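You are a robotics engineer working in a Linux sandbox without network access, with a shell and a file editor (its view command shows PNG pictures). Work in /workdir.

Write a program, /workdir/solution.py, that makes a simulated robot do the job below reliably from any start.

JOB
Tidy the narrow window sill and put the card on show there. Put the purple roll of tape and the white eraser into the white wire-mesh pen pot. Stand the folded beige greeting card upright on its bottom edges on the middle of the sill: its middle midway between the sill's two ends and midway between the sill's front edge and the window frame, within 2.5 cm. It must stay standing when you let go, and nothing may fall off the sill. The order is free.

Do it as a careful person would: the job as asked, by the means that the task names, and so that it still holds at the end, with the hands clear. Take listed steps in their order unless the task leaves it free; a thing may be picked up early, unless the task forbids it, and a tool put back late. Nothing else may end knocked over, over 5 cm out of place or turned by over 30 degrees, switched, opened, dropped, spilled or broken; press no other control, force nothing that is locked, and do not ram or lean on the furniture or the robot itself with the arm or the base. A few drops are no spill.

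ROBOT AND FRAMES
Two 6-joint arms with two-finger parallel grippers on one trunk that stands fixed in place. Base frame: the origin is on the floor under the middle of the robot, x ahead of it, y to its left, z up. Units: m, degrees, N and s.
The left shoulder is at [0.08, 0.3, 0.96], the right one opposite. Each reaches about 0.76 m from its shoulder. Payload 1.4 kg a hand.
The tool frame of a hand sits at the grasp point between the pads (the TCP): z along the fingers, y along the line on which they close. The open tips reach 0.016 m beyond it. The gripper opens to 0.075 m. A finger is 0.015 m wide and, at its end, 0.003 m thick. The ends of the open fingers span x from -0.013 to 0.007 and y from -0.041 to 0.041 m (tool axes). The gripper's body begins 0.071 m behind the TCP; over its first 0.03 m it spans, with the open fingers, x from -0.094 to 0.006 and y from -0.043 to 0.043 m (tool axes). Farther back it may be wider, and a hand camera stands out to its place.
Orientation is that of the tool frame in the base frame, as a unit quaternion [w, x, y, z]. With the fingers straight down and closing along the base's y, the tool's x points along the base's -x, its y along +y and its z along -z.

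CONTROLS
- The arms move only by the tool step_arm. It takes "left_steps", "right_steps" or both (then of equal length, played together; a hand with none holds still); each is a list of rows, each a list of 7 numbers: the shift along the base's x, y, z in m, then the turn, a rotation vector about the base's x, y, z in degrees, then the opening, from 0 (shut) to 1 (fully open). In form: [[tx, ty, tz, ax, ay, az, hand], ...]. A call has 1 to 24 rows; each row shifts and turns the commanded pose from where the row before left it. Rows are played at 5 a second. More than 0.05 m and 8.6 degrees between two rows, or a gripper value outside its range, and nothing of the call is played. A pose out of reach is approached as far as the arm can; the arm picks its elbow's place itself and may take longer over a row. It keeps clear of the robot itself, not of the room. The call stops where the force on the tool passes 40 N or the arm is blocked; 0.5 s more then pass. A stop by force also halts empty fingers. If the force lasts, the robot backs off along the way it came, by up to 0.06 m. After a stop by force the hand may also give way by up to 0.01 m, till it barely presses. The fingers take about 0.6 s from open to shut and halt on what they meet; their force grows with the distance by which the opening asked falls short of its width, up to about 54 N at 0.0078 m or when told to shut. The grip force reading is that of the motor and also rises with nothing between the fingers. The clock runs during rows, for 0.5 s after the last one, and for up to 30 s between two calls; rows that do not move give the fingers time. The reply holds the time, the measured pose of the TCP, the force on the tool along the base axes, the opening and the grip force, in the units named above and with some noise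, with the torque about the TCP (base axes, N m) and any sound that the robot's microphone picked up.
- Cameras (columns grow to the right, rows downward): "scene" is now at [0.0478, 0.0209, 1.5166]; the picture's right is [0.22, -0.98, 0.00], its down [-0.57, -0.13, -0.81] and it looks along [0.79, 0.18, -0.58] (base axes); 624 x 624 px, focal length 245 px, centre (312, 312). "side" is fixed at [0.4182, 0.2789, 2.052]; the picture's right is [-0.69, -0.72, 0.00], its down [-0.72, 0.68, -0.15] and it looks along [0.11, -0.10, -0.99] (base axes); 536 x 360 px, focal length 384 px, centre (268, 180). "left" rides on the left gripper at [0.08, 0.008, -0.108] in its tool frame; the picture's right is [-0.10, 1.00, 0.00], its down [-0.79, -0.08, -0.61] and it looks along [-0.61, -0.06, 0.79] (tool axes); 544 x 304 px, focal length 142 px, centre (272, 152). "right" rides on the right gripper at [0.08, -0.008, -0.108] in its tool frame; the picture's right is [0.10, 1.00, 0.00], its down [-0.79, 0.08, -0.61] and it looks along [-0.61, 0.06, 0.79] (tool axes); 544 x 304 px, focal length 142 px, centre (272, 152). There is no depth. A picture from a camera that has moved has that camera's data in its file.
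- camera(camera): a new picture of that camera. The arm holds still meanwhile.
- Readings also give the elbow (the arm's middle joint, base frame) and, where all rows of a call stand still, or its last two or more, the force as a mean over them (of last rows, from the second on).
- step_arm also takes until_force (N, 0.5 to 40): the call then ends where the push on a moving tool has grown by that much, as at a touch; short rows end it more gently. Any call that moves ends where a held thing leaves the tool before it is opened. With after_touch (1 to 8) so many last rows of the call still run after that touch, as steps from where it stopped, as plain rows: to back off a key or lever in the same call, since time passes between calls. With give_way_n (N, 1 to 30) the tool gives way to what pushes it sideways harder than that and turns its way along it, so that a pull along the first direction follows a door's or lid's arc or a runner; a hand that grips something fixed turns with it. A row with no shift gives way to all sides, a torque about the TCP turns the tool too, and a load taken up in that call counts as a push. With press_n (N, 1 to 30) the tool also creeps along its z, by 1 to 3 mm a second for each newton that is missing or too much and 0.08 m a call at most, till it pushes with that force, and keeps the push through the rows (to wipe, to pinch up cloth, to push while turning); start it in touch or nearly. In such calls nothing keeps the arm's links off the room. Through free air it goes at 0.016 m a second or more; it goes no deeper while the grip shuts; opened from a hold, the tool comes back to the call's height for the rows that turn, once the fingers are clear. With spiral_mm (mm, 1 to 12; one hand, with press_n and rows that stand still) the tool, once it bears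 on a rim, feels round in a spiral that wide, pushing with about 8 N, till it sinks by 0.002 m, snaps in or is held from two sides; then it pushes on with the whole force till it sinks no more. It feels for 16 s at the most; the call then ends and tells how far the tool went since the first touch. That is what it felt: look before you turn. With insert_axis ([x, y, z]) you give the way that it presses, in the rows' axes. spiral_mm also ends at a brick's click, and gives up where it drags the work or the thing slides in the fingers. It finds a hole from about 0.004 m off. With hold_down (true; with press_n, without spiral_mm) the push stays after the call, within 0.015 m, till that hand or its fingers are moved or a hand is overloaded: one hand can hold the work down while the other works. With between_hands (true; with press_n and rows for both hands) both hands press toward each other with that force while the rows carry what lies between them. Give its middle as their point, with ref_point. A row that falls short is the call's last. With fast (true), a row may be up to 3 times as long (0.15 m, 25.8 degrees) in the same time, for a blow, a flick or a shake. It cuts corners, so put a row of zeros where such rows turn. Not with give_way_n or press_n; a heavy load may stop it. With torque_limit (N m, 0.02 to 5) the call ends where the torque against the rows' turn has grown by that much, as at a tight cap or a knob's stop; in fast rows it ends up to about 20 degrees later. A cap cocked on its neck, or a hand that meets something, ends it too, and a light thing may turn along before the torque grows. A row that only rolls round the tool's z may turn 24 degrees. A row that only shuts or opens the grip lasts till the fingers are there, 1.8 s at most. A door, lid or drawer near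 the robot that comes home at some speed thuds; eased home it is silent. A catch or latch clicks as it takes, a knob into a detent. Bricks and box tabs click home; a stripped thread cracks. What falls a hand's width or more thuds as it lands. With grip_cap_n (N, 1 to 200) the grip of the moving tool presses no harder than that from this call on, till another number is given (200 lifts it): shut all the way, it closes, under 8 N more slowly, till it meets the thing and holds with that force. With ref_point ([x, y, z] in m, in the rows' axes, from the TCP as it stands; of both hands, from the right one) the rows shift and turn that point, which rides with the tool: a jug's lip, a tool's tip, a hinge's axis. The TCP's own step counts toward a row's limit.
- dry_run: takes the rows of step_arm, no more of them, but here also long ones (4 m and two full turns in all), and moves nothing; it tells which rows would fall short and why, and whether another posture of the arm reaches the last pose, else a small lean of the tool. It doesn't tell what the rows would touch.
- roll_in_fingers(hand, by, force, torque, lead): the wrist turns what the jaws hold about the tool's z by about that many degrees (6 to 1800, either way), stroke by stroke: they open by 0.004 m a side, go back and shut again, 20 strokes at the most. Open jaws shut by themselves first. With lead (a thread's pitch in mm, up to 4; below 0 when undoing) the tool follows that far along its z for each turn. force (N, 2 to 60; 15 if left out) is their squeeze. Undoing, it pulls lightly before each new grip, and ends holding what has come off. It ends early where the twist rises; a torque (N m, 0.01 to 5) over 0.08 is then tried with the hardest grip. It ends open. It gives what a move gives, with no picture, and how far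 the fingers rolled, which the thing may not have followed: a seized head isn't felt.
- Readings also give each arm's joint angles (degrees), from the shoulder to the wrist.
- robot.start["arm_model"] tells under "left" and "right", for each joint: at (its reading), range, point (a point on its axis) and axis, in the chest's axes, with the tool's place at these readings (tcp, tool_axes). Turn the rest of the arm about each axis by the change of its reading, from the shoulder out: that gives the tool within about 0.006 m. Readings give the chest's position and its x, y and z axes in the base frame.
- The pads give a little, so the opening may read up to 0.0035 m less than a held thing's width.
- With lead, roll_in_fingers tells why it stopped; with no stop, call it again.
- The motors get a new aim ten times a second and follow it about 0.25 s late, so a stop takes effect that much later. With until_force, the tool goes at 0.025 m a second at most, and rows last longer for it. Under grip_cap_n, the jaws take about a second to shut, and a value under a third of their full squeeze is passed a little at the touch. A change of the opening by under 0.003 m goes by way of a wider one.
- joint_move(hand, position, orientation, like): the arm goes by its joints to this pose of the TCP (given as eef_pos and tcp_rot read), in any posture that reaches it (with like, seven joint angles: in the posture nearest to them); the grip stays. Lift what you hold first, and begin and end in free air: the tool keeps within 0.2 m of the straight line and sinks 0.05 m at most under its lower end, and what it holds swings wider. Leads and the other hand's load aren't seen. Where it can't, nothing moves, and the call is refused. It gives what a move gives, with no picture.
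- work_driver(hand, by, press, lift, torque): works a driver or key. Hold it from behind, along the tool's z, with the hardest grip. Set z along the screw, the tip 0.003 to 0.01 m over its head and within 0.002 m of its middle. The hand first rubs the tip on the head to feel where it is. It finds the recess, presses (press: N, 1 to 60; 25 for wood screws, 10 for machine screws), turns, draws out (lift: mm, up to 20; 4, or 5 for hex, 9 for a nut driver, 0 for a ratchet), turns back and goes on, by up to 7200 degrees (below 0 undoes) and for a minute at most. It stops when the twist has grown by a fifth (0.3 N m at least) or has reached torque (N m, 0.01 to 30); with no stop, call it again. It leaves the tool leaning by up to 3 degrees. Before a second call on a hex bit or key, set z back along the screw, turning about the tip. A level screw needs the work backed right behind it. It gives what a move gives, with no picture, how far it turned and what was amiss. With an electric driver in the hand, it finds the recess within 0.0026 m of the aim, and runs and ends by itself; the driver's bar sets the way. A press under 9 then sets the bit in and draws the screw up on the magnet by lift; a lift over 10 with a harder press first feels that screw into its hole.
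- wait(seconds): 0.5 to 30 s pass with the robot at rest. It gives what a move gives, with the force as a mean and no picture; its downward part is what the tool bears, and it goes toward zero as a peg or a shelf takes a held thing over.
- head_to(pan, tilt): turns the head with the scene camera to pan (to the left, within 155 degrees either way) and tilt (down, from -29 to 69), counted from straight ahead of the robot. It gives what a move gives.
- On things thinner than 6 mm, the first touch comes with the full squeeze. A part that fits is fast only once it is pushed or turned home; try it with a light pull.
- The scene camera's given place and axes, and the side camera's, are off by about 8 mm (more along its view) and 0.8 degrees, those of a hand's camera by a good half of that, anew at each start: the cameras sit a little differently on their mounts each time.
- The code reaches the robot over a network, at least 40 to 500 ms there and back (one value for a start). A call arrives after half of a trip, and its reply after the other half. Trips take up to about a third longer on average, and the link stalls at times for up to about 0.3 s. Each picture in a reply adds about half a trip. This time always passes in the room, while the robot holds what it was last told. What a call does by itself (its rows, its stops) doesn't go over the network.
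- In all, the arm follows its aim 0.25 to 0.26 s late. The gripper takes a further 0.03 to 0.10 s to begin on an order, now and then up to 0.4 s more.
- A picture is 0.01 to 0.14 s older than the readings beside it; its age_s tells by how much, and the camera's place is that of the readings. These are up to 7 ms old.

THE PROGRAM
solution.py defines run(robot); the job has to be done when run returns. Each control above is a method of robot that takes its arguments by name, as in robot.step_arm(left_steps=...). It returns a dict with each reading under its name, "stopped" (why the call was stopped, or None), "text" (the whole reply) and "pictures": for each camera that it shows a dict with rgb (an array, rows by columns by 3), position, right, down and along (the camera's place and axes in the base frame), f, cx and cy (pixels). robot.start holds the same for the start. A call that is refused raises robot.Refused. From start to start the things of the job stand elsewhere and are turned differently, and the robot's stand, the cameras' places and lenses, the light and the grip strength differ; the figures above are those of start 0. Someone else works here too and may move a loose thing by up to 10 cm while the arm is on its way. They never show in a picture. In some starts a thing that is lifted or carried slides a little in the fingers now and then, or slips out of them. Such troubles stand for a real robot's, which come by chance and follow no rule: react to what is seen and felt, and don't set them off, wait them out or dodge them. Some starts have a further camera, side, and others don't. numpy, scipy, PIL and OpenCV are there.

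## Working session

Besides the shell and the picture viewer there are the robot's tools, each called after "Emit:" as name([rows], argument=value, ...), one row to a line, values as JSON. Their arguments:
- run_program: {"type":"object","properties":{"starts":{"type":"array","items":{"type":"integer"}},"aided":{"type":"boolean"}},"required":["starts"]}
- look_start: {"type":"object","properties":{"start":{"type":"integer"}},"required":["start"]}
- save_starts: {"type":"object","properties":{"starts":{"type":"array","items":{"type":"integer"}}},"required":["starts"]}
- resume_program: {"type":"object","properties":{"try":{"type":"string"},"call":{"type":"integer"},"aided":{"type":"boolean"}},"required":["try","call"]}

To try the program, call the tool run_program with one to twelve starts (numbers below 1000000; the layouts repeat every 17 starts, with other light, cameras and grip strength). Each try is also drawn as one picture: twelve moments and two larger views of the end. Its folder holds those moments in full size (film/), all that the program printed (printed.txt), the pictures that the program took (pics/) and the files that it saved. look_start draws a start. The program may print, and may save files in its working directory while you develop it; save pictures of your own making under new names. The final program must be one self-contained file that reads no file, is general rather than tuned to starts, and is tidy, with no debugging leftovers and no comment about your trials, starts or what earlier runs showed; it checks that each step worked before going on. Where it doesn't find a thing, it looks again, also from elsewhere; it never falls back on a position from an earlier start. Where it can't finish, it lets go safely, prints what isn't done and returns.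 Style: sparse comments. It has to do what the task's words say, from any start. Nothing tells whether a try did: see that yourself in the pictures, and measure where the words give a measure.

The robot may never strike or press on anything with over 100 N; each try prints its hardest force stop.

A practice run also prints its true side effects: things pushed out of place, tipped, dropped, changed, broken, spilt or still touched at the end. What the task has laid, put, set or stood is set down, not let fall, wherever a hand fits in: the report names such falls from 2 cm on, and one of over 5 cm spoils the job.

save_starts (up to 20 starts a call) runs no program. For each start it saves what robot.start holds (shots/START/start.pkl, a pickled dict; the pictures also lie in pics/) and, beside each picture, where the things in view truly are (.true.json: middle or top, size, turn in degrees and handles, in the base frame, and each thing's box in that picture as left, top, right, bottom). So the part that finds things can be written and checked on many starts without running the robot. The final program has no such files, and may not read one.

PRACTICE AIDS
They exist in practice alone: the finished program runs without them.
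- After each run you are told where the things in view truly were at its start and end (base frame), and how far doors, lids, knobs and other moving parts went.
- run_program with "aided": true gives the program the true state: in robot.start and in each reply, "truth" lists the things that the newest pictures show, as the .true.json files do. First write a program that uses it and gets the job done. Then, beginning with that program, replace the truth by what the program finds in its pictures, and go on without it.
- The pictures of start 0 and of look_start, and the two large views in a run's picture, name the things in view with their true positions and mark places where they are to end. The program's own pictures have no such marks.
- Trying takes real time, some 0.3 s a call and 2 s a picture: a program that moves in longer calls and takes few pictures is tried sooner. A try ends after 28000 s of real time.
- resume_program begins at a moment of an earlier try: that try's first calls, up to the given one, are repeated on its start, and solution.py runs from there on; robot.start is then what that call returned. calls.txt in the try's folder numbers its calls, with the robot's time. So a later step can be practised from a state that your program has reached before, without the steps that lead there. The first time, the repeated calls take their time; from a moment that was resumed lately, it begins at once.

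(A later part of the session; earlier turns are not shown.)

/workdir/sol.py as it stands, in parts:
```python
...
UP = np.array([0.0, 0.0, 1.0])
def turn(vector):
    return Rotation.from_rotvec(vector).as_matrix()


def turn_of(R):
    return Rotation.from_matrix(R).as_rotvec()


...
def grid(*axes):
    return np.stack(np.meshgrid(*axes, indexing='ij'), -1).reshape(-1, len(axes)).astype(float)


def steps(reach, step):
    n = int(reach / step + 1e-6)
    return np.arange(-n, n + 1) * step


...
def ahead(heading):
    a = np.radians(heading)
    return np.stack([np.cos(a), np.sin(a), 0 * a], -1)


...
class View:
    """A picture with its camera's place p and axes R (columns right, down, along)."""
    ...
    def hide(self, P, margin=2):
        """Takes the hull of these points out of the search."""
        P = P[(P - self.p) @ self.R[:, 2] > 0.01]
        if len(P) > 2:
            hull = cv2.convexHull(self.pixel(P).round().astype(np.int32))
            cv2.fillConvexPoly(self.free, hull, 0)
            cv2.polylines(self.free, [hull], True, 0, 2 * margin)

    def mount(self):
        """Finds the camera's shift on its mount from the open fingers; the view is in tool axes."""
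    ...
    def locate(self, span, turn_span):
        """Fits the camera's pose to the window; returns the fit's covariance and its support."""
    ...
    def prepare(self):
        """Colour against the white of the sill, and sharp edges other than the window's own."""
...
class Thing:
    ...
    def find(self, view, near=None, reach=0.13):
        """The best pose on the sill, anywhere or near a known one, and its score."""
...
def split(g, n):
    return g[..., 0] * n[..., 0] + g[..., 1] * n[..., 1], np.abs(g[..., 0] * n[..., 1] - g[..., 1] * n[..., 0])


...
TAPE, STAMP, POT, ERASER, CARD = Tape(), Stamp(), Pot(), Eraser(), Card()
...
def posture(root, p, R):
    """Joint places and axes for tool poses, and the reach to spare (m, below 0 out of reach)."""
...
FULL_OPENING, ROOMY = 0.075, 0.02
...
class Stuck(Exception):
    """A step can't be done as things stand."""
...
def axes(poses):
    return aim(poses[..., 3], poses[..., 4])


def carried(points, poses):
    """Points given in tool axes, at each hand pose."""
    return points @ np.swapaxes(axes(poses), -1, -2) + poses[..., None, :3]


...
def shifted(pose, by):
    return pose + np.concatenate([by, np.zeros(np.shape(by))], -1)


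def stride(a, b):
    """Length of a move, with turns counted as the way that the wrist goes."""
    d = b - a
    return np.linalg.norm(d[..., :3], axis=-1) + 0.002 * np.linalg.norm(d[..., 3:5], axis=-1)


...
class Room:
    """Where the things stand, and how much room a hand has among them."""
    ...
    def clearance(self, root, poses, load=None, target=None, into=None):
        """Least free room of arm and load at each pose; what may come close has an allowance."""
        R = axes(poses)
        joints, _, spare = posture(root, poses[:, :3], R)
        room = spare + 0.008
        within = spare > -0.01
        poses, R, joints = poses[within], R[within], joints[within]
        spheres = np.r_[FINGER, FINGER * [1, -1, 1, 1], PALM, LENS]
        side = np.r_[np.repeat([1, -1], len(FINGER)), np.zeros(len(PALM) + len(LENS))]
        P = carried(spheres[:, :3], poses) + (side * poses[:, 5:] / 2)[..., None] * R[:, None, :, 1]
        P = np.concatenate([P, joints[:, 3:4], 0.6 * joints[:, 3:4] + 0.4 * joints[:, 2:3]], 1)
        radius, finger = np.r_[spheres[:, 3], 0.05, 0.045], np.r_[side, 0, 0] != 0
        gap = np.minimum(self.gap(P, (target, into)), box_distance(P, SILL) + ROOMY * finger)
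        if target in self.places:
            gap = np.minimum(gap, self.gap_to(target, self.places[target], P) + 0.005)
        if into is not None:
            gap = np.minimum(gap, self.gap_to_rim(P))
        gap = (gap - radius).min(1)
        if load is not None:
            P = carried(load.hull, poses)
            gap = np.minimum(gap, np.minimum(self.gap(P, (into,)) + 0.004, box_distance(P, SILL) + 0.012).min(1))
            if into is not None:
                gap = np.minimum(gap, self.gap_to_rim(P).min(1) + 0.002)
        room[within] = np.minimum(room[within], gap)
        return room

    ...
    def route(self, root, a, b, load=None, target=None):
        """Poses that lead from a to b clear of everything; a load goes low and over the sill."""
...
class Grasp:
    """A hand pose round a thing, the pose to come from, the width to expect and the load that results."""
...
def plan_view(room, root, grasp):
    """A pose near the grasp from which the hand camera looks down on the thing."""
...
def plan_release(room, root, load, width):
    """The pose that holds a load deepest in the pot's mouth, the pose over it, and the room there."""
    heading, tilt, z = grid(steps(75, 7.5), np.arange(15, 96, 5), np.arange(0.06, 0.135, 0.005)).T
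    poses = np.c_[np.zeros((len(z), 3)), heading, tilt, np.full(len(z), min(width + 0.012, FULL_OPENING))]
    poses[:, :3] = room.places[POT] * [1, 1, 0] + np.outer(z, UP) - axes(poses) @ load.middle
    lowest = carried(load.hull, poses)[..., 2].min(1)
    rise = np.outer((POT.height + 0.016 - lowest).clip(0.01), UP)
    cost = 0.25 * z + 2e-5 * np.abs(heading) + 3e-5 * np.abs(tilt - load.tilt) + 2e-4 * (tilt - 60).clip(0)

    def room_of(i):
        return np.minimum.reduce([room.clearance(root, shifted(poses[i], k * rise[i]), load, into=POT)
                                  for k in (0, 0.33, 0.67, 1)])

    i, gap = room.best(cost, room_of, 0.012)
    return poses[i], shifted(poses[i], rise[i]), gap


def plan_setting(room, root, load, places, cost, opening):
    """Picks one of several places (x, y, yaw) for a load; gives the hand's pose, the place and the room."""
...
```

```bash
cd /workdir && sed -i 's/self.gap_to_rim(P).min(1) + 0.002/self.gap_to_rim(P).min(1) + 0.005/' src/e_room.py && sed -i 's/cost = 0.25 \* z + 2e-5/cost = 0.35 * z + 2e-5/' src/f_plan.py && cat > src/g_ctl.py <<'EOF'
# ---------------------------------------------------------------- arms

class Dropped(Stuck):
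    """The load has left the fingers."""


def reading(reply, hand):
    w, x, y, z = reply[hand + '_tcp_rot']
    return np.array(reply[hand + '_eef_pos'], float), Rotation.from_quat([x, y, z, w]).as_matrix()


def hide_hand(view, p, R, opening):
    finger = np.array([[.007, 0, .018], [-.005, 0, .016], [.007, .004, .016], [.007, .027, -.062],
                       [.007, 0, -.07], [-.06, 0, -.04], [-.06, .02, -.07]]) + [0, opening / 2, 0]
    for part in (finger, finger * [1, -1, 1], grid([-.1, .009], [-.046, .046], [-.062, -.1]),
                 grid([-.07, -.012], [-.032, .032], [-.1, -.2])):
        view.hide(part @ R.T + p)


class Arm:
    """Moves one hand in the sill's frame. Its pictures keep a Kalman filter of the readings' errors:
    an offset for each joint and a shift of the whole arm."""

    def __init__(self, robot, hand):
        self.robot, self.hand, self.side = robot, hand, 1 if hand == 'left' else -1
        self.base = np.array(robot.start['chest position']) + [0.06, 0.3 * self.side, 0]
        self.origin = np.zeros(3)
        self.error = np.zeros(9)
        self.doubt = np.diag(np.r_[np.radians([0.6, 1.1, 0.8, 2.2, 1.8, 3.0]), 0.006, 0.006, 0.009] ** 2)
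        self.load, self.opening, self.parked, self.oriented = None, FULL_OPENING, False, False
        self.note(robot.start)
        view = View(robot.start['pictures'][hand])
        p, R = self.read
        view.p, view.R = (view.p - p) @ R, R.T @ view.R
        shift, match = view.mount()
        self.eye, self.eye_axes = view.p + shift * (match > 0.45), view.R

    @property
    def root(self):
        return self.base - self.origin + self.error[6:]

    def note(self, reply):
        self.read = self.aimed = reading(reply, self.hand)
        self.width, self.grip = reply[self.hand + '_grip_width'], reply[self.hand + '_grasp_force']

    def jacobian(self, p, R, offset=np.zeros(3)):
        places, joints, _ = posture(self.base, p, R)
        return np.block([[np.cross(joints, p + R @ offset - places).T, np.eye(3)], [joints.T, np.zeros((3, 3))]])

    def true(self, p, R):
        e = self.jacobian(p, R) @ self.error
        return p - self.origin + e[:3], turn(e[3:]) @ R

    def as_read(self, pose):
        p, R = pose[:3] + self.origin, axes(pose)
        for _ in range(3):
            e = self.jacobian(p, R) @ self.error
            p, R = pose[:3] + self.origin - e[:3], turn(-e[3:]) @ axes(pose)
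        return p, R

    def pose(self):
        p, R = self.true(*self.read)
        heading = np.degrees(np.arctan2(-R[0, 1], R[1, 1]))
        return np.r_[p, heading, np.degrees(np.arctan2(R[:, 2] @ ahead(heading), -R[2, 2])), self.opening]

    def play(self, rows, **options):
        for i in range(0, len(rows), 24):
            reply = self.robot.step_arm(**{self.hand + '_steps': np.round(rows[i:i + 24], 5).tolist()}, **options)
            self.note(reply)
            if self.load is not None and not self.holding(reply):
                self.load = None
                raise Dropped('it left the fingers')
            if reply['stopped']:
                raise Stuck(f"the {self.hand} arm was stopped: {reply['stopped']}")

    def holding(self, reply):
        if self.load.thing is CARD:
            return not reply['stopped'] or 'force' in str(reply['stopped'])
        return self.width > 0.007

    def move(self, poses, pace=0.03, touching=False):
        """Straight legs through the poses, at a pace in m a row; a held load stays gripped."""
        (p, R), last, rows = self.aimed, self.pose(), []
        for pose in poses:
            if rows and stride(last, pose) < 1e-6:
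                continue
            if self.load is None:
                self.opening = pose[5]
            n = int(np.ceil(max(np.linalg.norm(pose[:3] - last[:3]) / pace,
                                np.linalg.norm(pose[3:5] - last[3:5]) / min(6.5, 300 * pace), 1)))
            fingers = 0.0 if self.load is not None else self.opening / FULL_OPENING
            for k in range(1, n + 1):
                q, S = self.as_read(last + (pose - last) * k / n)
                step = np.r_[q - p, np.degrees(turn_of(S @ R.T))]
                parts = int(max(np.linalg.norm(step[:3]) / 0.045, np.linalg.norm(step[3:]) / 8)) + 1
                rows += [np.r_[step / parts, fingers]] * parts
                p, R = q, S
            rows.append(np.r_[np.zeros(6), fingers])
            last = pose
        self.parked = False
        self.play(rows[:-1])
        if touching:
            self.aimed = p, R

    def settle(self, pose, within=0.002):
        """Makes up for what the soft joints leave undone."""
        for _ in range(4):
            miss = self.pose() - pose
            if np.linalg.norm(miss[:3]) < within and np.abs(miss[3:5]).max() < 600 * within:
                return
            if np.linalg.norm(miss[:3]) > 0.04:
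                break
            self.move([pose])
        if np.linalg.norm((self.pose() - pose)[:3]) > within + 0.008:
            raise Stuck(f'the {self.hand} hand does not get to its place')

    def set_fingers(self, opening, rows=2, **options):
        aimed, self.opening = self.aimed, opening
        self.play([np.r_[np.zeros(6), opening / FULL_OPENING]] * rows, **options)
        self.aimed = aimed

    def look(self):
        """A picture from the hand, located against the window."""
        view = View(self.robot.camera(camera=self.hand)['pictures'][self.hand])
        self.doubt = self.doubt + np.diag(np.r_[np.radians([.12, .1, .1, .15, .2, .2]), [.001] * 3] ** 2)
        J = self.jacobian(*self.read, self.eye)
        p, R = self.true(*self.read)
        view.p, view.R = eye, eye_axes = p + R @ self.eye, R @ self.eye_axes
        hide_hand(view, p, R, self.width)
        if self.load is not None:
            view.hide(self.load.hull @ R.T + p)
        spread = np.sqrt(np.diag(J @ self.doubt @ J.T))
        noise, support = view.locate(np.clip(3 * spread[:3], 0.005, 0.03), np.clip(np.degrees(3 * spread[3:].max()), 1.5, 10))
        miss = np.r_[view.p - eye, turn_of(view.R @ eye_axes.T)]
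        noise = noise + np.diag([0.0007] * 3 + [0.0017] * 3) ** 2
        if support > 0.8:
            S = J @ self.doubt @ J.T + noise
            S = S + noise * max(0, miss @ np.linalg.solve(S, miss) / 20 - 1)
            gain = self.doubt @ J.T @ np.linalg.inv(S)
            self.error, self.doubt = self.error + gain @ miss, self.doubt - gain @ J @ self.doubt
            self.oriented = True
        p, R = self.true(*self.read)
        view.p, view.R = p + R @ self.eye, R @ self.eye_axes
        view.prepare()
        return view

    def rest_pose(self):
        return np.r_[self.root + [0.19, 0.12 * self.side, -0.12], 20 * self.side, 0, FULL_OPENING]

    def ready_pose(self):
        return np.r_[self.root + [0.26, 0.02 * self.side, 0.12], 0, 30, FULL_OPENING]


EOF
cat > src/h_job.py <<'EOF'
# ---------------------------------------------------------------- the job

GOAL, TOLERANCE = np.array([0.002, 0.0]), 0.011
GRIP_FORCE = 25


class Job:
    def __init__(self, robot):
        self.robot, self.room, self.places = robot, Room(), None
        self.places = self.room.places
        self.arms = [Arm(robot, 'left'), Arm(robot, 'right')]
        self.origin, self.stowed = None, set()

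    # ---- looking

    def head_view(self, pan=0):
        self.robot.head_to(pan=pan, tilt=40)
        view = View(self.robot.camera(camera='scene')['pictures']['scene'])
        given = view.p
        if self.origin is None:
            view.p = given - [0.55, 0.05, 0.95]
            support = view.locate([0.15, 0.25, 0.08], 3)[1]
        else:
            view.p = given - self.origin
            support = view.locate([0.025] * 3, 3)[1]
        if support < 3:
            return None
        if self.origin is None:
            self.origin = given - view.p
            for arm in self.arms:
                arm.origin = self.origin
        view.prepare()
        return view

    def read_view(self, view, things, anywhere=()):
        """Updates the places of these things from a picture; returns those that it shows."""
        seen = set()
        for thing in (STAMP, CARD, POT, TAPE, ERASER):
            if thing in things and thing not in self.stowed:
                place, score = thing.find(view, None if thing in anywhere else self.places.get(thing))
                if score > thing.enough:
                    self.places[thing] = place
                    seen.add(thing)
            if thing in self.places:
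                view.hide(thing.place(thing.hull, self.places[thing]))
        return seen

    def survey(self):
        """Clears the arms from the head's view and finds everything anew."""
        for arm in self.arms:
            self.park(arm)
        everything = (STAMP, CARD, POT, TAPE, ERASER)
        for pan in (0, 18, -18):
            view = self.head_view(pan)
            if view is not None:
                self.places.clear()
                if {CARD, POT} <= self.read_view(view, everything, everything):
                    return
        if self.origin is None:
            raise Stuck('the window sill is not in sight')

    def overview(self, arm, y):
        self.go(arm, np.array([-0.13, y, 0.15, 0, 30, FULL_OPENING]), 0.01)
        return arm.look()

    def search(self, thing):
        """Looks along the sill with the hand cameras till it sees the thing."""
        for arm, offset in ((0, 0), (0, -0.2), (0, 0.18), (1, 0.1), (1, -0.12)):
            arm = self.arms[arm]
            view = self.overview(arm, arm.root[1] + offset)
            if thing in self.read_view(view, {POT, thing}, {thing}):
                return
        raise Stuck(f'the {thing.name} is not in sight')

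    def look_near(self, arm, thing):
        """Refreshes what stands round the hand; gives how far the thing has moved, or None if unseen."""
        before, at = self.places[thing], arm.pose()
        near = {t for t, place in self.places.items() if t in (POT, TAPE, ERASER) and abs(place[1] - at[1]) < 0.2}
        if thing in self.read_view(arm.look(), near | {thing}):
            return np.linalg.norm((self.places[thing] - before)[:2])
        return None

    # ---- moving

    def go(self, arm, pose, within=0.004, target=None):
        for other in self.arms:
            if other is not arm:
                self.park(other)
        if arm.parked:
            arm.move([arm.ready_pose()], 0.04)
        path = self.room.route(arm.root, arm.pose(), pose, arm.load, target)
        arm.move(path, 0.03 if arm.load is None else 0.018)
        arm.settle(pose, within)

    def park(self, arm):
        if not arm.parked:
            if arm.pose()[2] > arm.root[2] - 0.04:
                self.go(arm, arm.ready_pose(), 0.03)
            arm.move([arm.rest_pose()], 0.04)
            arm.parked = True

    def pick(self, arm, thing):
        if not arm.oriented:
            self.read_view(self.overview(arm, arm.root[1] - 0.05 * arm.side), {POT, thing})
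        for _ in range(5):
            grasp = self.grasp(arm, thing)
            self.go(arm, plan_view(self.room, arm.root, grasp)[0])
            moved = self.look_near(arm, thing)
            if moved is None:
                del self.places[thing]
                raise Stuck(f'the {thing.name} is not where it was')
            if moved > 0.012:
                continue
            grasp = self.grasp(arm, thing)
            self.go(arm, grasp.before, 0.003)
            if carried(arm.eye[None], grasp.before)[0, 2] < 0.045 or (self.look_near(arm, thing) or 0) < 0.008:
                break
        else:
            raise Stuck(f'the {thing.name} does not keep still')
        grasp = self.grasp(arm, thing)
        if stride(arm.pose(), grasp.before) > 0.008:
            self.go(arm, grasp.before, 0.003)
        over = shifted(grasp.pose, UP * (0 if thing is CARD else 0.006))
        arm.move([over], 0.01)
        arm.settle(over)
        if thing is not CARD:
            arm.move([grasp.pose], 0.004, touching=True)
        arm.set_fingers(0, 5, grip_cap_n=GRIP_FORCE)
        if abs(arm.width - grasp.width) > 0.006:
            arm.set_fingers(grasp.pose[5])
            arm.move([grasp.before], 0.012)
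            raise Stuck(f'the fingers missed the {thing.name}')
        del self.places[thing]
        arm.load, arm.opening = grasp.load, arm.width
        return grasp

    def grasp(self, arm, thing):
        grasp = Grasp(self.room, arm.root, thing)
        if grasp.room < 0.002:
            raise Stuck(f'no room to take the {thing.name}')
        return grasp

    def lift(self, arm, grasp):
        pose = shifted(grasp.pose, 0.012 * UP)
        pose[5] = arm.opening
        arm.move([pose], 0.005)

    def stow(self, arm, grasp):
        load = arm.load
        for _ in range(5):
            inside, over, gap = plan_release(self.room, arm.root, load, grasp.width)
            if gap < 0.003:
                raise Stuck('the pot is out of reach')
            view = over.copy()
            view[2], view[4] = max(over[2], 0.14), min(over[4], 60)
            if self.room.clearance(arm.root, view[None], load)[0] < 0.008:
                view = over
            self.go(arm, view)
            moved = self.look_near(arm, POT)
            if moved is None:
                raise Stuck('the pot is not where it was')
            if moved < 0.006:
                break
        else:
            raise Stuck('the pot does not keep still')
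        inside, over, gap = plan_release(self.room, arm.root, load, grasp.width)
        self.go(arm, over, 0.002)
        arm.move([inside], 0.006)
        arm.settle(inside, 0.003)
        arm.load = None
        arm.set_fingers(inside[5], 4)
        arm.move([shifted(over, 0.01 * UP)], 0.012)
        self.stowed.add(load.thing)

    def set_down(self, arm, grasp, places, cost):
        load = arm.load
        pose, place, gap = plan_setting(self.room, arm.root, load, places, cost, grasp.pose[5])
        if gap < 0.002:
            raise Stuck(f'no room to set the {load.thing.name} down')
        self.go(arm, shifted(pose, 0.012 * UP), 0.003)
        arm.look()
        arm.settle(shifted(pose, 0.012 * UP))
        arm.move([shifted(pose, -0.002 * UP)], 0.004, touching=True)
        arm.load = None
        self.places[load.thing] = place
        arm.set_fingers(0.5 * (grasp.width + pose[5]))
        arm.set_fingers(pose[5])
        back = turn(np.radians(pose[3] - grasp.pose[3]) * UP) @ (grasp.before - grasp.pose)[:3]
        arm.move([shifted(pose, back + 0.003 * UP)], 0.012)

    # ---- steps

    def taker(self, thing):
        return max(self.arms, key=lambda arm: min(Grasp(self.room, arm.root, thing).room, 0.007))

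    def put_in_pot(self, thing):
        arm = self.taker(thing)
        grasp = self.pick(arm, thing)
        self.lift(arm, grasp)
        self.stow(arm, grasp)

    def stand_card(self):
        arm = self.taker(CARD)
        grasp = self.pick(arm, CARD)
        self.lift(arm, grasp)
        places = grid([GOAL[0]], steps(0.5, 0.02), np.radians(steps(20, 5)))
        self.set_down(arm, grasp, places, 0.1 * np.abs(places[:, 1]) + 0.02 * np.abs(places[:, 2]))

    def undone(self):
        left = [thing for thing in (TAPE, ERASER) if thing not in self.stowed]
        if CARD not in self.places or np.linalg.norm(self.places[CARD][:2] - GOAL) > TOLERANCE:
            left.append(CARD)
        return left

    def work(self):
        self.survey()
        for _ in range(12):
            if not self.undone():
                return
            try:
                thing = self.undone()[0]
                for needed in (POT, thing):
                    if needed not in self.places:
                        self.search(needed)
                if thing is CARD:
                    self.stand_card()
                    self.survey()
                else:
                    self.put_in_pot(thing)
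            except Stuck as trouble:
                print(trouble)
                self.survey()


def run(robot):
    job = Job(robot)
    job.work()
    print('not done:', [thing.name for thing in job.undone()])
EOF
cat > dev.py <<'EOF'


# ======== development wrapper
import pickle, traceback, time
_NAMES = {'tape roll': 'washi tape roll', 'stamp': 'rubber stamp', 'pen pot': 'pen pot', 'eraser': 'eraser', 'card': 'greeting card'}
_D = dict(T={}, n=0, log=[], clock=0, job=None)
def _say(*a): print('[%d %.0f]' % (_D['n'], _D['clock']), *a)
def _f(v, k=1000, n=0): return '(' + ' '.join(f'{x:.{n}f}' for x in np.atleast_1d(v) * k) + ')'
def _p(p): return _f(p[:3]) + _f(p[3:5], 1) + _f(p[5])
class _Robot:
    def __init__(s, r):
        s._r, s.start, s.Refused = r, r.start, r.Refused
        s._take(r.start); _D['log'].append(('start', {}, dict(r.start)))
    def _take(s, r):
        _D['T'].update({t['name']: t for t in r.get('truth', [])}); _D['clock'] = r.get('clock') or _D['clock']
    def __getattr__(s, name):
        def call(**kw):
            r = getattr(s._r, name)(**kw); _D['n'] += 1; s._take(r); _D['log'].append((name, kw, dict(r)))
            if r.get('stopped'): _say('STOPPED', r['stopped'])
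            for l in r['text'].split('\n'):
                if 'heard' in l: _say(l)
            return r
        return call
def _true(th):
    t = _D['T'].get(_NAMES[th.name])
    if t is None or 'window sill' not in _D['T']: return None
    c = np.array(t['centre']) - _D['T']['window sill']['top']
    return np.r_[c[:2], np.radians(t['yaw'] - 90) if th is CARD else np.radians(t['yaw']) if th is ERASER else 0]
def _wrap(cls, name, after):
    f = getattr(cls, name)
    def g(s, *a, **k):
        r = f(s, *a, **k); after(s, r, *a, **k); return r
    setattr(cls, name, g)
def _found(th, r, view, near=None, *a):
    x, sc = r; g = _true(th); e = ''
    if x is not None and g is not None:
        d = x - g; m = np.pi if isinstance(th, Eraser) else 2 * np.pi; e = 'err' + _f(d[:2]) + _f((d[2] + m / 2) % m - m / 2, 57.3)
    _say('  find', th.name, 'None' if x is None else _f(x[:2]) + _f(x[2], 57.3), '%.2f' % sc, '' if sc > th.enough else 'LOW', e)
    view.found = getattr(view, 'found', []) + [(th.name, x, sc)]
    _D.setdefault('views', {})[_D['n']] = dict(p=view.p, R=view.R, found=view.found, free=np.packbits(view.free > .5))
_wrap(Thing, 'find', _found)
_loc = View.locate
def _locate(s, span, ts):
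    p, R = s.p, s.R; C, q = _loc(s, span, ts)
    _say('  locate', _f(span), '%.1f' % ts, 'shift', _f(s.p - p), _f(turn_of(s.R @ R.T), 57.3, 1), 'sd', _f(np.sqrt(np.diag(C))[:3], n=1), 'q %.1f' % q); return C, q
View.locate = _locate
_wrap(Arm, 'look', lambda s, r: _say('look', s.hand, _p(s.pose()), 'eye z %.0f' % (r.p[2] * 1000)))
_wrap(Arm, 'move', lambda s, r, poses, *a, **k: _say('move', s.hand[0], ' '.join(_p(p) for i, p in enumerate(poses) if i == len(poses) - 1 or stride(p, poses[i + 1]) > 1e-6), 'miss', _f((s.pose() - poses[-1])[:3], n=1), _f((s.pose() - poses[-1])[3:5], 1, 1), 'w %.1f' % (s.width * 1000) if s.load else ''))
_wrap(Arm, 'set_fingers', lambda s, r, o, *a, **k: _say('fingers', '%.0f' % (o * 1000), 'w %.1f' % (s.width * 1000), s.grip, _p(s.pose())))
_wrap(Job, 'grasp', lambda s, r, *a: _say('grasp', r.thing.name, _p(r.pose), 'room %.0f' % (r.room * 1000)))
_run = run
def run(robot):
    t = time.time()
    try:
        _run(_Robot(robot))
    except BaseException:
        print(traceback.format_exc())
    finally:
        pickle.dump(dict(log=_D['log'], views=_D.get('views', {})), open('log.pkl', 'wb'))
EOF
cat > mk.sh <<'EOF'
cat src/*.py > sol.py
if [ "$1" = dev ]; then cat sol.py dev.py > solution.py; fi
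if [ "$1" = final ]; then cp sol.py solution.py; fi
EOF
sh mk.sh dev; python3 -c "import solution"
```

```text
(no output)
```

Emit:
run_program(starts=[1], aided=true)

```text
start 1: the program ran to its end; ended at 136 s after 73 calls; force stops 0; side effects: none; picture: runs/005_start1/film.png
truly, at the start (base frame, m): washi tape roll middle [0.594, 0.036, 0.96], turned 81.0 degrees; pen pot middle [0.572, 0.345, 0.999], turned -133.0 degrees; eraser middle [0.574, 0.187, 0.956], turned -118.0 degrees; greeting card middle [0.518, -0.148, 1.024], turned 90.0 degrees; window sill top [0.55, 0.05, 0.95], turned -90.0 degrees; rubber stamp middle [0.55, 0.488, 0.989], turned 90.0 degrees
truly, at the end (base frame, m): washi tape roll middle [0.565, 0.347, 0.964], turned 79.0 degrees; pen pot middle [0.572, 0.345, 0.999], turned -133.0 degrees; eraser middle [0.57, 0.348, 0.98], turned -179.0 degrees; greeting card middle [0.557, 0.052, 1.024], turned 91.0 degrees; window sill top [0.55, 0.05, 0.95], turned -90.0 degrees; rubber stamp middle [0.55, 0.488, 0.989], turned 90.0 degrees
truly, parts that move: window handle turns from 0 (shut) to 90 (open) degrees: 0 at the start, 0 to 0 on the way, 0 at the end
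 139)(0 45)(34) miss (-0.8 0.5 10.8) (0.1 1.6) 
[49 94] grasp card (-56 -175 105)(-58 65)(32) room 21
[50 98] move l (16 297 150)(0 47)(32) (-96 -112 105)(-58 55)(32) miss (0.0 3.9 -4.0) (0.6 -0.8) 
[51 100] move l (-96 -112 105)(-58 55)(32) miss (-0.6 -1.2 -0.6) (-0.1 -0.1) 
[52 100]   locate (6 6 5) 1.5 shift (-2 -3 0) (0.9 -0.4 0.0) sd (0.8 0.7 1.3) q 2.6
[52 100] look left (-98 -116 104)(-58 55)(32) eye z 99
[52 100]   find card (-32 -203)(-0) 1.04  err(0 -5)(-0)
[52 100] grasp card (-51 -180 105)(-58 65)(32) room 21
[53 102] move l (-98 -116 104)(-58 55)(32) (-80 -133 105)(-58 65)(32) miss (1.3 -4.0 -4.2) (-0.4 -0.4) 
[54 103] move l (-80 -133 105)(-58 65)(32) miss (1.1 -0.5 -2.1) (-0.1 -0.1) 
[55 103]   locate (5 5 5) 1.5 shift (-2 -3 -0) (0.5 -0.2 -0.0) sd (1.0 0.7 1.2) q 1.7
[55 103] look left (-81 -136 102)(-58 65)(32) eye z 75
[55 103]   find card (-33 -202)(-0) 1.01  err(-1 -4)(-0)
[55 103] grasp card (-53 -179 105)(-58 65)(32) room 21
[56 106] move l (-53 -179 105)(-58 65)(32) miss (-1.5 3.2 10.7) (-0.3 1.3) 
[57 108] move l (-53 -179 105)(-58 65)(32) miss (0.3 -0.4 -1.0) (0.0 -0.1) 
[58 110] fingers 0 w 0.4 52.8 (-53 -180 104)(-58 65)(0)
[59 112] move l (-53 -179 117)(-58 65)(0) miss (-0.3 -0.8 -1.4) (0.3 -0.3) w 0.4
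[60 116] move l (-53 -180 116)(-58 65)(32) (-17 23 117)(-58 65)(32) miss (4.2 -2.5 -5.5) (0.4 -0.5) w 0.4
[61 117] move l (-17 23 117)(-58 65)(32) miss (-1.3 0.1 -0.4) (0.3 -0.1) w 0.4
[62 117]   locate (5 5 5) 1.5 shift (1 4 0) (0.1 -0.2 0.3) sd (1.0 0.6 0.8) q 2.8
[62 117] look left (-17 27 117)(-57 65)(0) eye z 89
[63 119] move l (-17 23 117)(-58 65)(32) miss (-1.8 1.1 -0.2) (-0.3 -0.1) w 0.4
[64 120] move l (-17 23 117)(-58 65)(32) miss (-1.4 1.4 0.2) (-0.3 -0.1) w 0.4
[65 121] move l (-17 23 117)(-58 65)(32) miss (-1.5 0.3 -0.2) (-0.1 -0.1) w 0.4
[66 123] move l (-17 23 103)(-58 65)(32) miss (2.1 -0.1 9.6) (-0.1 0.8) w 0.4
[67 125] fingers 16 w 16.2 0.0 (-15 23 113)(-58 66)(16)
[68 126] fingers 32 w 32.4 0.0 (-16 22 113)(-58 66)(32)
[69 128] move l (-47 70 108)(-58 65)(32) miss (6.1 -2.7 2.4) (0.4 0.4) 
[70 132] move l (-41 67 110)(-57 65)(75) (-233 266 137)(0 30)(75) miss (-3.2 0.3 -0.5) (-1.0 -0.1) 
[71 134] move l (-303 366 -103)(20 0)(75) miss (3.1 1.4 5.1) (0.3 1.1) 
[73 136]   locate (25 25 25) 3.0 shift (0 -0 1) (0.1 0.2 -0.6) sd (0.9 0.6 2.1) q 7.6
[73 136]   find stamp (2 438)(0) 0.66  err(2 -1)(0)
[73 136]   find card (6 0)(1) 1.00  err(-1 -2)(-0)
[73 136]   find pen pot (21 293)(0) 0.41  err(-1 -2)(0)
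not done: []
```

```bash
cd /workdir && head -c 7000 runs/005_start1/printed.txt
```

```text
[1 2] move l (250 420 840)(20 0)(75) miss (1.6 1.6 2.7) (0.0 0.5) 
[2 4] move r (250 -420 840)(-20 0)(75) miss (1.0 -1.9 3.7) (-0.2 0.6) 
[4 5]   locate (150 250 80) 3.0 shift (0 3 1) (0.1 0.2 -0.6) sd (0.9 0.6 2.1) q 7.6
[4 5]   find stamp (1 437)(0) 0.64  err(1 -1)(0)
[4 5]   find card (-36 -198)(-0) 1.09  err(-4 -1)(-0)
[4 5]   find pen pot (21 293)(0) 0.42  err(-1 -2)(0)
[4 5]   find tape roll (40 -12)(0) 0.48  err(-4 2)(0)
[4 5]   find eraser (23 136)(59) 0.64  err(-1 -2)(-3)
[5 11] move l (-230 272 131)(0 30)(75) miss (-1.0 -1.2 -5.7) (-0.1 -0.9) 
[6 14] move l (-231 271 125)(-0 29)(75) (-130 202 150)(0 30)(75) miss (-2.2 -1.0 3.5) (-0.3 0.6) 
[7 14]   locate (30 29 30) 8.4 shift (-1 -5 -0) (1.0 0.1 -0.1) sd (0.3 0.9 0.9) q 6.5
[7 14] look left (-133 197 153)(-0 31)(75) eye z 202
[7 14]   find pen pot (19 294)(0) 0.37  err(-3 -1)(0)
[7 14]   find tape roll (36 -14)(0) 0.40  err(-8 0)(0)
[7 14] grasp tape roll (32 -14 16)(0 52)(62) room 14
[8 18] move l (-133 197 153)(-0 31)(62) (7 -14 86)(0 45)(62) miss (1.9 2.0 2.8) (-0.2 0.1) 
[9 18]   locate (8 7 8) 1.5 shift (1 1 0) (0.5 0.3 -0.4) sd (0.8 1.4 1.1) q 2.6
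[9 18] look left (10 -12 89)(-0 45)(62) eye z 106
[9 18]   find tape roll (43 -14)(0) 0.64  err(-1 -0)(0)
[9 18]   find eraser (22 134)(58) 0.47  err(-2 -3)(-4)
[9 18] grasp tape roll (39 -14 16)(-10 52)(62) room 14
[10 21] move l (10 -12 89)(-0 45)(62) (25 -11 59)(-10 52)(62) miss (0.1 -3.6 -9.0) (0.8 -0.7) 
[11 22] move l (25 -11 59)(-10 52)(62) miss (0.3 0.5 -0.4) (-0.1 -0.2) 
[12 22]   locate (5 5 5) 1.5 shift (-3 -0 1) (0.2 0.5 0.4) sd (0.5 0.8 0.8) q 2.6
[12 22] look left (23 -10 58)(-10 52)(62) eye z 60
[12 22]   find tape roll (45 -10)(0) 0.47  err(1 4)(0)
[12 22]   find eraser (26 133)(44) 0.31 LOW err(2 -4)(-18)
[12 22] grasp tape roll (41 -10 16)(0 58)(62) room 14
[13 25] move l (23 -10 58)(-10 52)(62) (28 -10 58)(0 58)(62) miss (0.7 1.6 1.2) (-0.4 -0.3) 
[14 27] move l (41 -10 22)(0 58)(62) miss (-2.3 -1.5 13.0) (-0.2 1.4) 
[15 28] move l (41 -10 22)(0 58)(62) miss (-0.7 1.2 -5.6) (0.3 -0.4) 
[16 30] move l (41 -10 22)(0 58)(62) miss (0.4 -0.6 0.5) (0.1 0.1) 
[17 31] move l (41 -10 16)(0 58)(62) miss (0.8 0.1 2.3) (0.2 0.1) 
[18 34] fingers 0 w 40.3 25.2 (42 -10 15)(-0 58)(0)
[19 36] move l (41 -10 28)(0 58)(40) miss (-0.2 0.7 -8.7) (-0.1 -0.4) w 40.3
[20 42] move l (16 -10 34)(0 60)(54) (15 294 155)(0 60)(54) (15 294 140)(0 60)(54) miss (0.7 -0.4 6.2) (0.6 -0.0) w 40.3
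[21 44] move l (15 294 140)(0 60)(54) miss (0.2 -0.4 -4.6) (-0.3 -0.4) w 40.3
[22 45] move l (15 294 140)(0 60)(54) miss (0.1 -0.3 -4.3) (-0.2 -0.4) w 40.3
[23 46] move l (15 294 140)(0 60)(54) miss (-0.0 0.7 -2.4) (0.0 -0.3) w 40.3
[24 46]   locate (6 6 5) 1.5 shift (3 1 1) (-0.3 -0.2 -0.4) sd (0.2 1.7 0.4) q 4.5
[24 46] look left (17 294 139)(-0 60)(40) eye z 122
[24 46]   find pen pot (19 295)(0) 0.44  err(-3 0)(0)
[24 46]   find eraser (23 139)(63) 0.55  err(-1 2)(1)
[25 49] move l (17 294 139)(-0 60)(54) (15 295 130)(0 60)(54) miss (1.9 -0.2 6.0) (-0.3 0.6) w 40.3
[26 50] move l (15 295 130)(0 60)(54) miss (-0.2 0.3 0.3) (0.1 0.2) w 40.3
[27 51] move l (15 295 120)(0 60)(54) miss (-1.0 -0.1 -0.2) (-0.0 -0.2) w 40.3
[28 53] heard: thud
[28 53] fingers 54 w 54.4 0.1 (14 295 120)(-0 60)(54)
[29 54] move l (15 295 140)(0 60)(54) miss (0.0 0.2 0.7) (-0.0 0.5) 
[29 54] grasp eraser (21 136 15)(51 45)(52) room 16
[30 59] move l (15 295 156)(-0 60)(52) (1 120 105)(-0 60)(52) (1 120 65)(38 40)(52) miss (-1.2 -1.2 6.8) (-0.1 0.4) 
[31 60] move l (1 120 65)(38 40)(52) miss (-0.3 -0.2 1.6) (-0.1 0.2) 
[32 60]   locate (5 5 5) 1.5 shift (-1 2 0) (-0.5 -0.2 -0.5) sd (0.4 0.4 0.6) q 4.7
[32 60] look left (1 121 67)(38 40)(52) eye z 96
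[32 60]   find pen pot (21 296)(0) 0.29  err(-1 1)(0)
[32 60]   find eraser (24 138)(61) 0.44  err(-0 2)(-1)
[32 60] grasp eraser (21 135 16)(49 40)(52) room 13
[33 63] move l (1 121 67)(38 40)(52) (-4 107 40)(49 40)(52) miss (0.5 2.7 -2.0) (0.3 -0.6) 
[34 64] move l (-4 107 40)(49 40)(52) miss (0.5 -0.5 1.1) (-0.0 -0.2) 
[35 64]   locate (5 5 5) 1.5 shift (1 1 1) (-0.1 0.2 0.2) sd (0.3 0.6 0.8) q 2.8
[35 64] look left (-3 108 42)(49 40)(52) eye z 71
[35 64]   find pen pot (16 298)(0) 0.24  err(-6 3)(0)
[35 64]   find eraser (25 137)(57) 0.49  err(1 -0)(-5)
[35 64] grasp eraser (22 134 15)(51 45)(52) room 12
[36 67] move l (-3 108 42)(51 45)(52) (-2 104 40)(51 45)(52) miss (-0.2 0.5 -1.7) (0.1 -0.1) 
[37 69] move l (22 134 21)(51 45)(52) miss (-0.2 -1.3 -0.6) (0.4 0.6) 
[38 71] move l (22 134 15)(51 45)(52) miss (1.2 -0.7 1.7) (-0.0 0.7) 
[39 74] fingers 0 w 21.2 25.8 (23 133 17)(51 45)(0)
[40 75] move l (22 134 27)(51 45)(21) miss (-0.2 0.1 2.0) (-0.0 0.3) w 21.2
[41 81] move l (22 134 119)(0 45)(34) (12 298 140)(0 45)(34) miss (1.1 0.1 -9.0) (0.2 -1.1) w 21.2
[42 82] move l (12 298 140)(0 45)(34) miss (0.4 0.6 -4.7) (0.0 -0.8) w 21.2
[43 84] move l (12 298 140)(0 45)(34) miss (0.5 -0.2 0.9) (-0.2 0.1) w 21.2
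[44 84]   locate (5 5 5) 1.5 shift (-0 -1 -1) (0.1 0.2 0.2) sd (0.2 1.5 0.5) q 5.3
[44 84] look left (13 298 140)(-0 45)(21) eye z 157
[44 84]   find pen pot (21 296)(0) 0.36  err(-1 1)(0)
[45 86] move l (13 298 140)(-0 45)(34) (17 296 129)(0 45)(34) miss (-1.3 1.0 3.6) (-0.1 0.5) w 21.2
[46 88] move l (17 296 129)(0 45)(34) miss (-0.9 -0.3 1.3) (-0.2 0.3) w 21.2
[47 90] move l (17 296 99)(0 45)(34) miss (0.5 -0.2 -2.3) (0.0 -0.5) w 21.2
[48 92] fingers 34 w 34.2 0.0 (16 296 96)(0 44)(34)
[49 94] move l (17 296 139)(0 45)(34) miss (-0.8 0.5 10.8) (0.1 1.6) 
[49 94] grasp card (-56 -175 105)(-58 65)(32) room 21
[50 98] move l (16 297 150)(0 47)(32) (-96 -112 105)(-58 55)(32) miss (0.0 3.9 -4.0) (0.6 -0.8) 
[51 100] move l (-96 -112 105)(-58 55)(32) miss (-0.6 -1.2 -0.6) (-0.1 -0.1) 
[52 100]   locate (6 6 5) 1.5 shift (-2 -3 0) (0.9 -0.4 0.0) sd (0.8 0.7 1.3) q 2.6
[52 100] look left (-98 -116 104)(-58 55)(32) eye z 99
[52 100]   find card (-32 -203)(-0) 1.04  err(0 -5)(-0)
[52 100] grasp card (-51 -180 105)(-58 65)(32) room 21
[53 102] move l (-98 -116 104)(-58 55)(32) (-80 -133 105)(-58 65)(32) miss (1.3 -4.0 -4.2) (-0.4 -0.4) 
[54 103] move l (-80 -133 105)(-58 65)(32) miss (1.1 -0.5 -2.1) (-0.1 -0.1) 
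[55 103]   locate (5 5 5) 1.5 shift (-2 -3 -0) (0.5 -0.2 -0.0) sd (1.0 0.7 1.2) q 1.7
[55 103] look left (-81 -136 102)(-58 65)(32) eye z 75
[55 103]   find card (-33 -202)(-0) 1.01  err(-1 -4)(-0)
[55 103] grasp card (-53 -179 105)(-58 65)(32) room 21
[56 106] move l (-53 -179 105)(-58 65)(32) miss (-1.5 3.2 10.7) (-0.3 1.3) 
[57 108] move l (-53 -179 105)(-58 65)(32) miss (0.3 -0.4 -1.0) (0.0 -0.1) 
[58 110] fingers 0 w 0.4 52.8 (-53 -180 104)(-58 65)(0)
[59 112] move l (-53 -179 117)(-58 65)(0) miss (-0.3 -0.8 -1.4) (0.3 -0.3) w 0.4
[60 116] move l (-53 -180 116)(-58 65)(32) (-17 23 117)(-58 65)(32) miss (4.2 -2.5 -5.5) (0.4 -0.5) w 0.4
[61 117] move l (-17 23 117)(-58 65)(32) miss (-1.3 0.1 -0.4) (0.3 -0.1) w 0.4
[62 117]   locate (5 5 5) 1.5 shift (1 4 0) (0.1 -0.2 0.3) sd (1.0 0.6 0.8) q 2.8
[62 117] look left (-17 27 117)(-57 65)(0) eye z 89
[63 11
```

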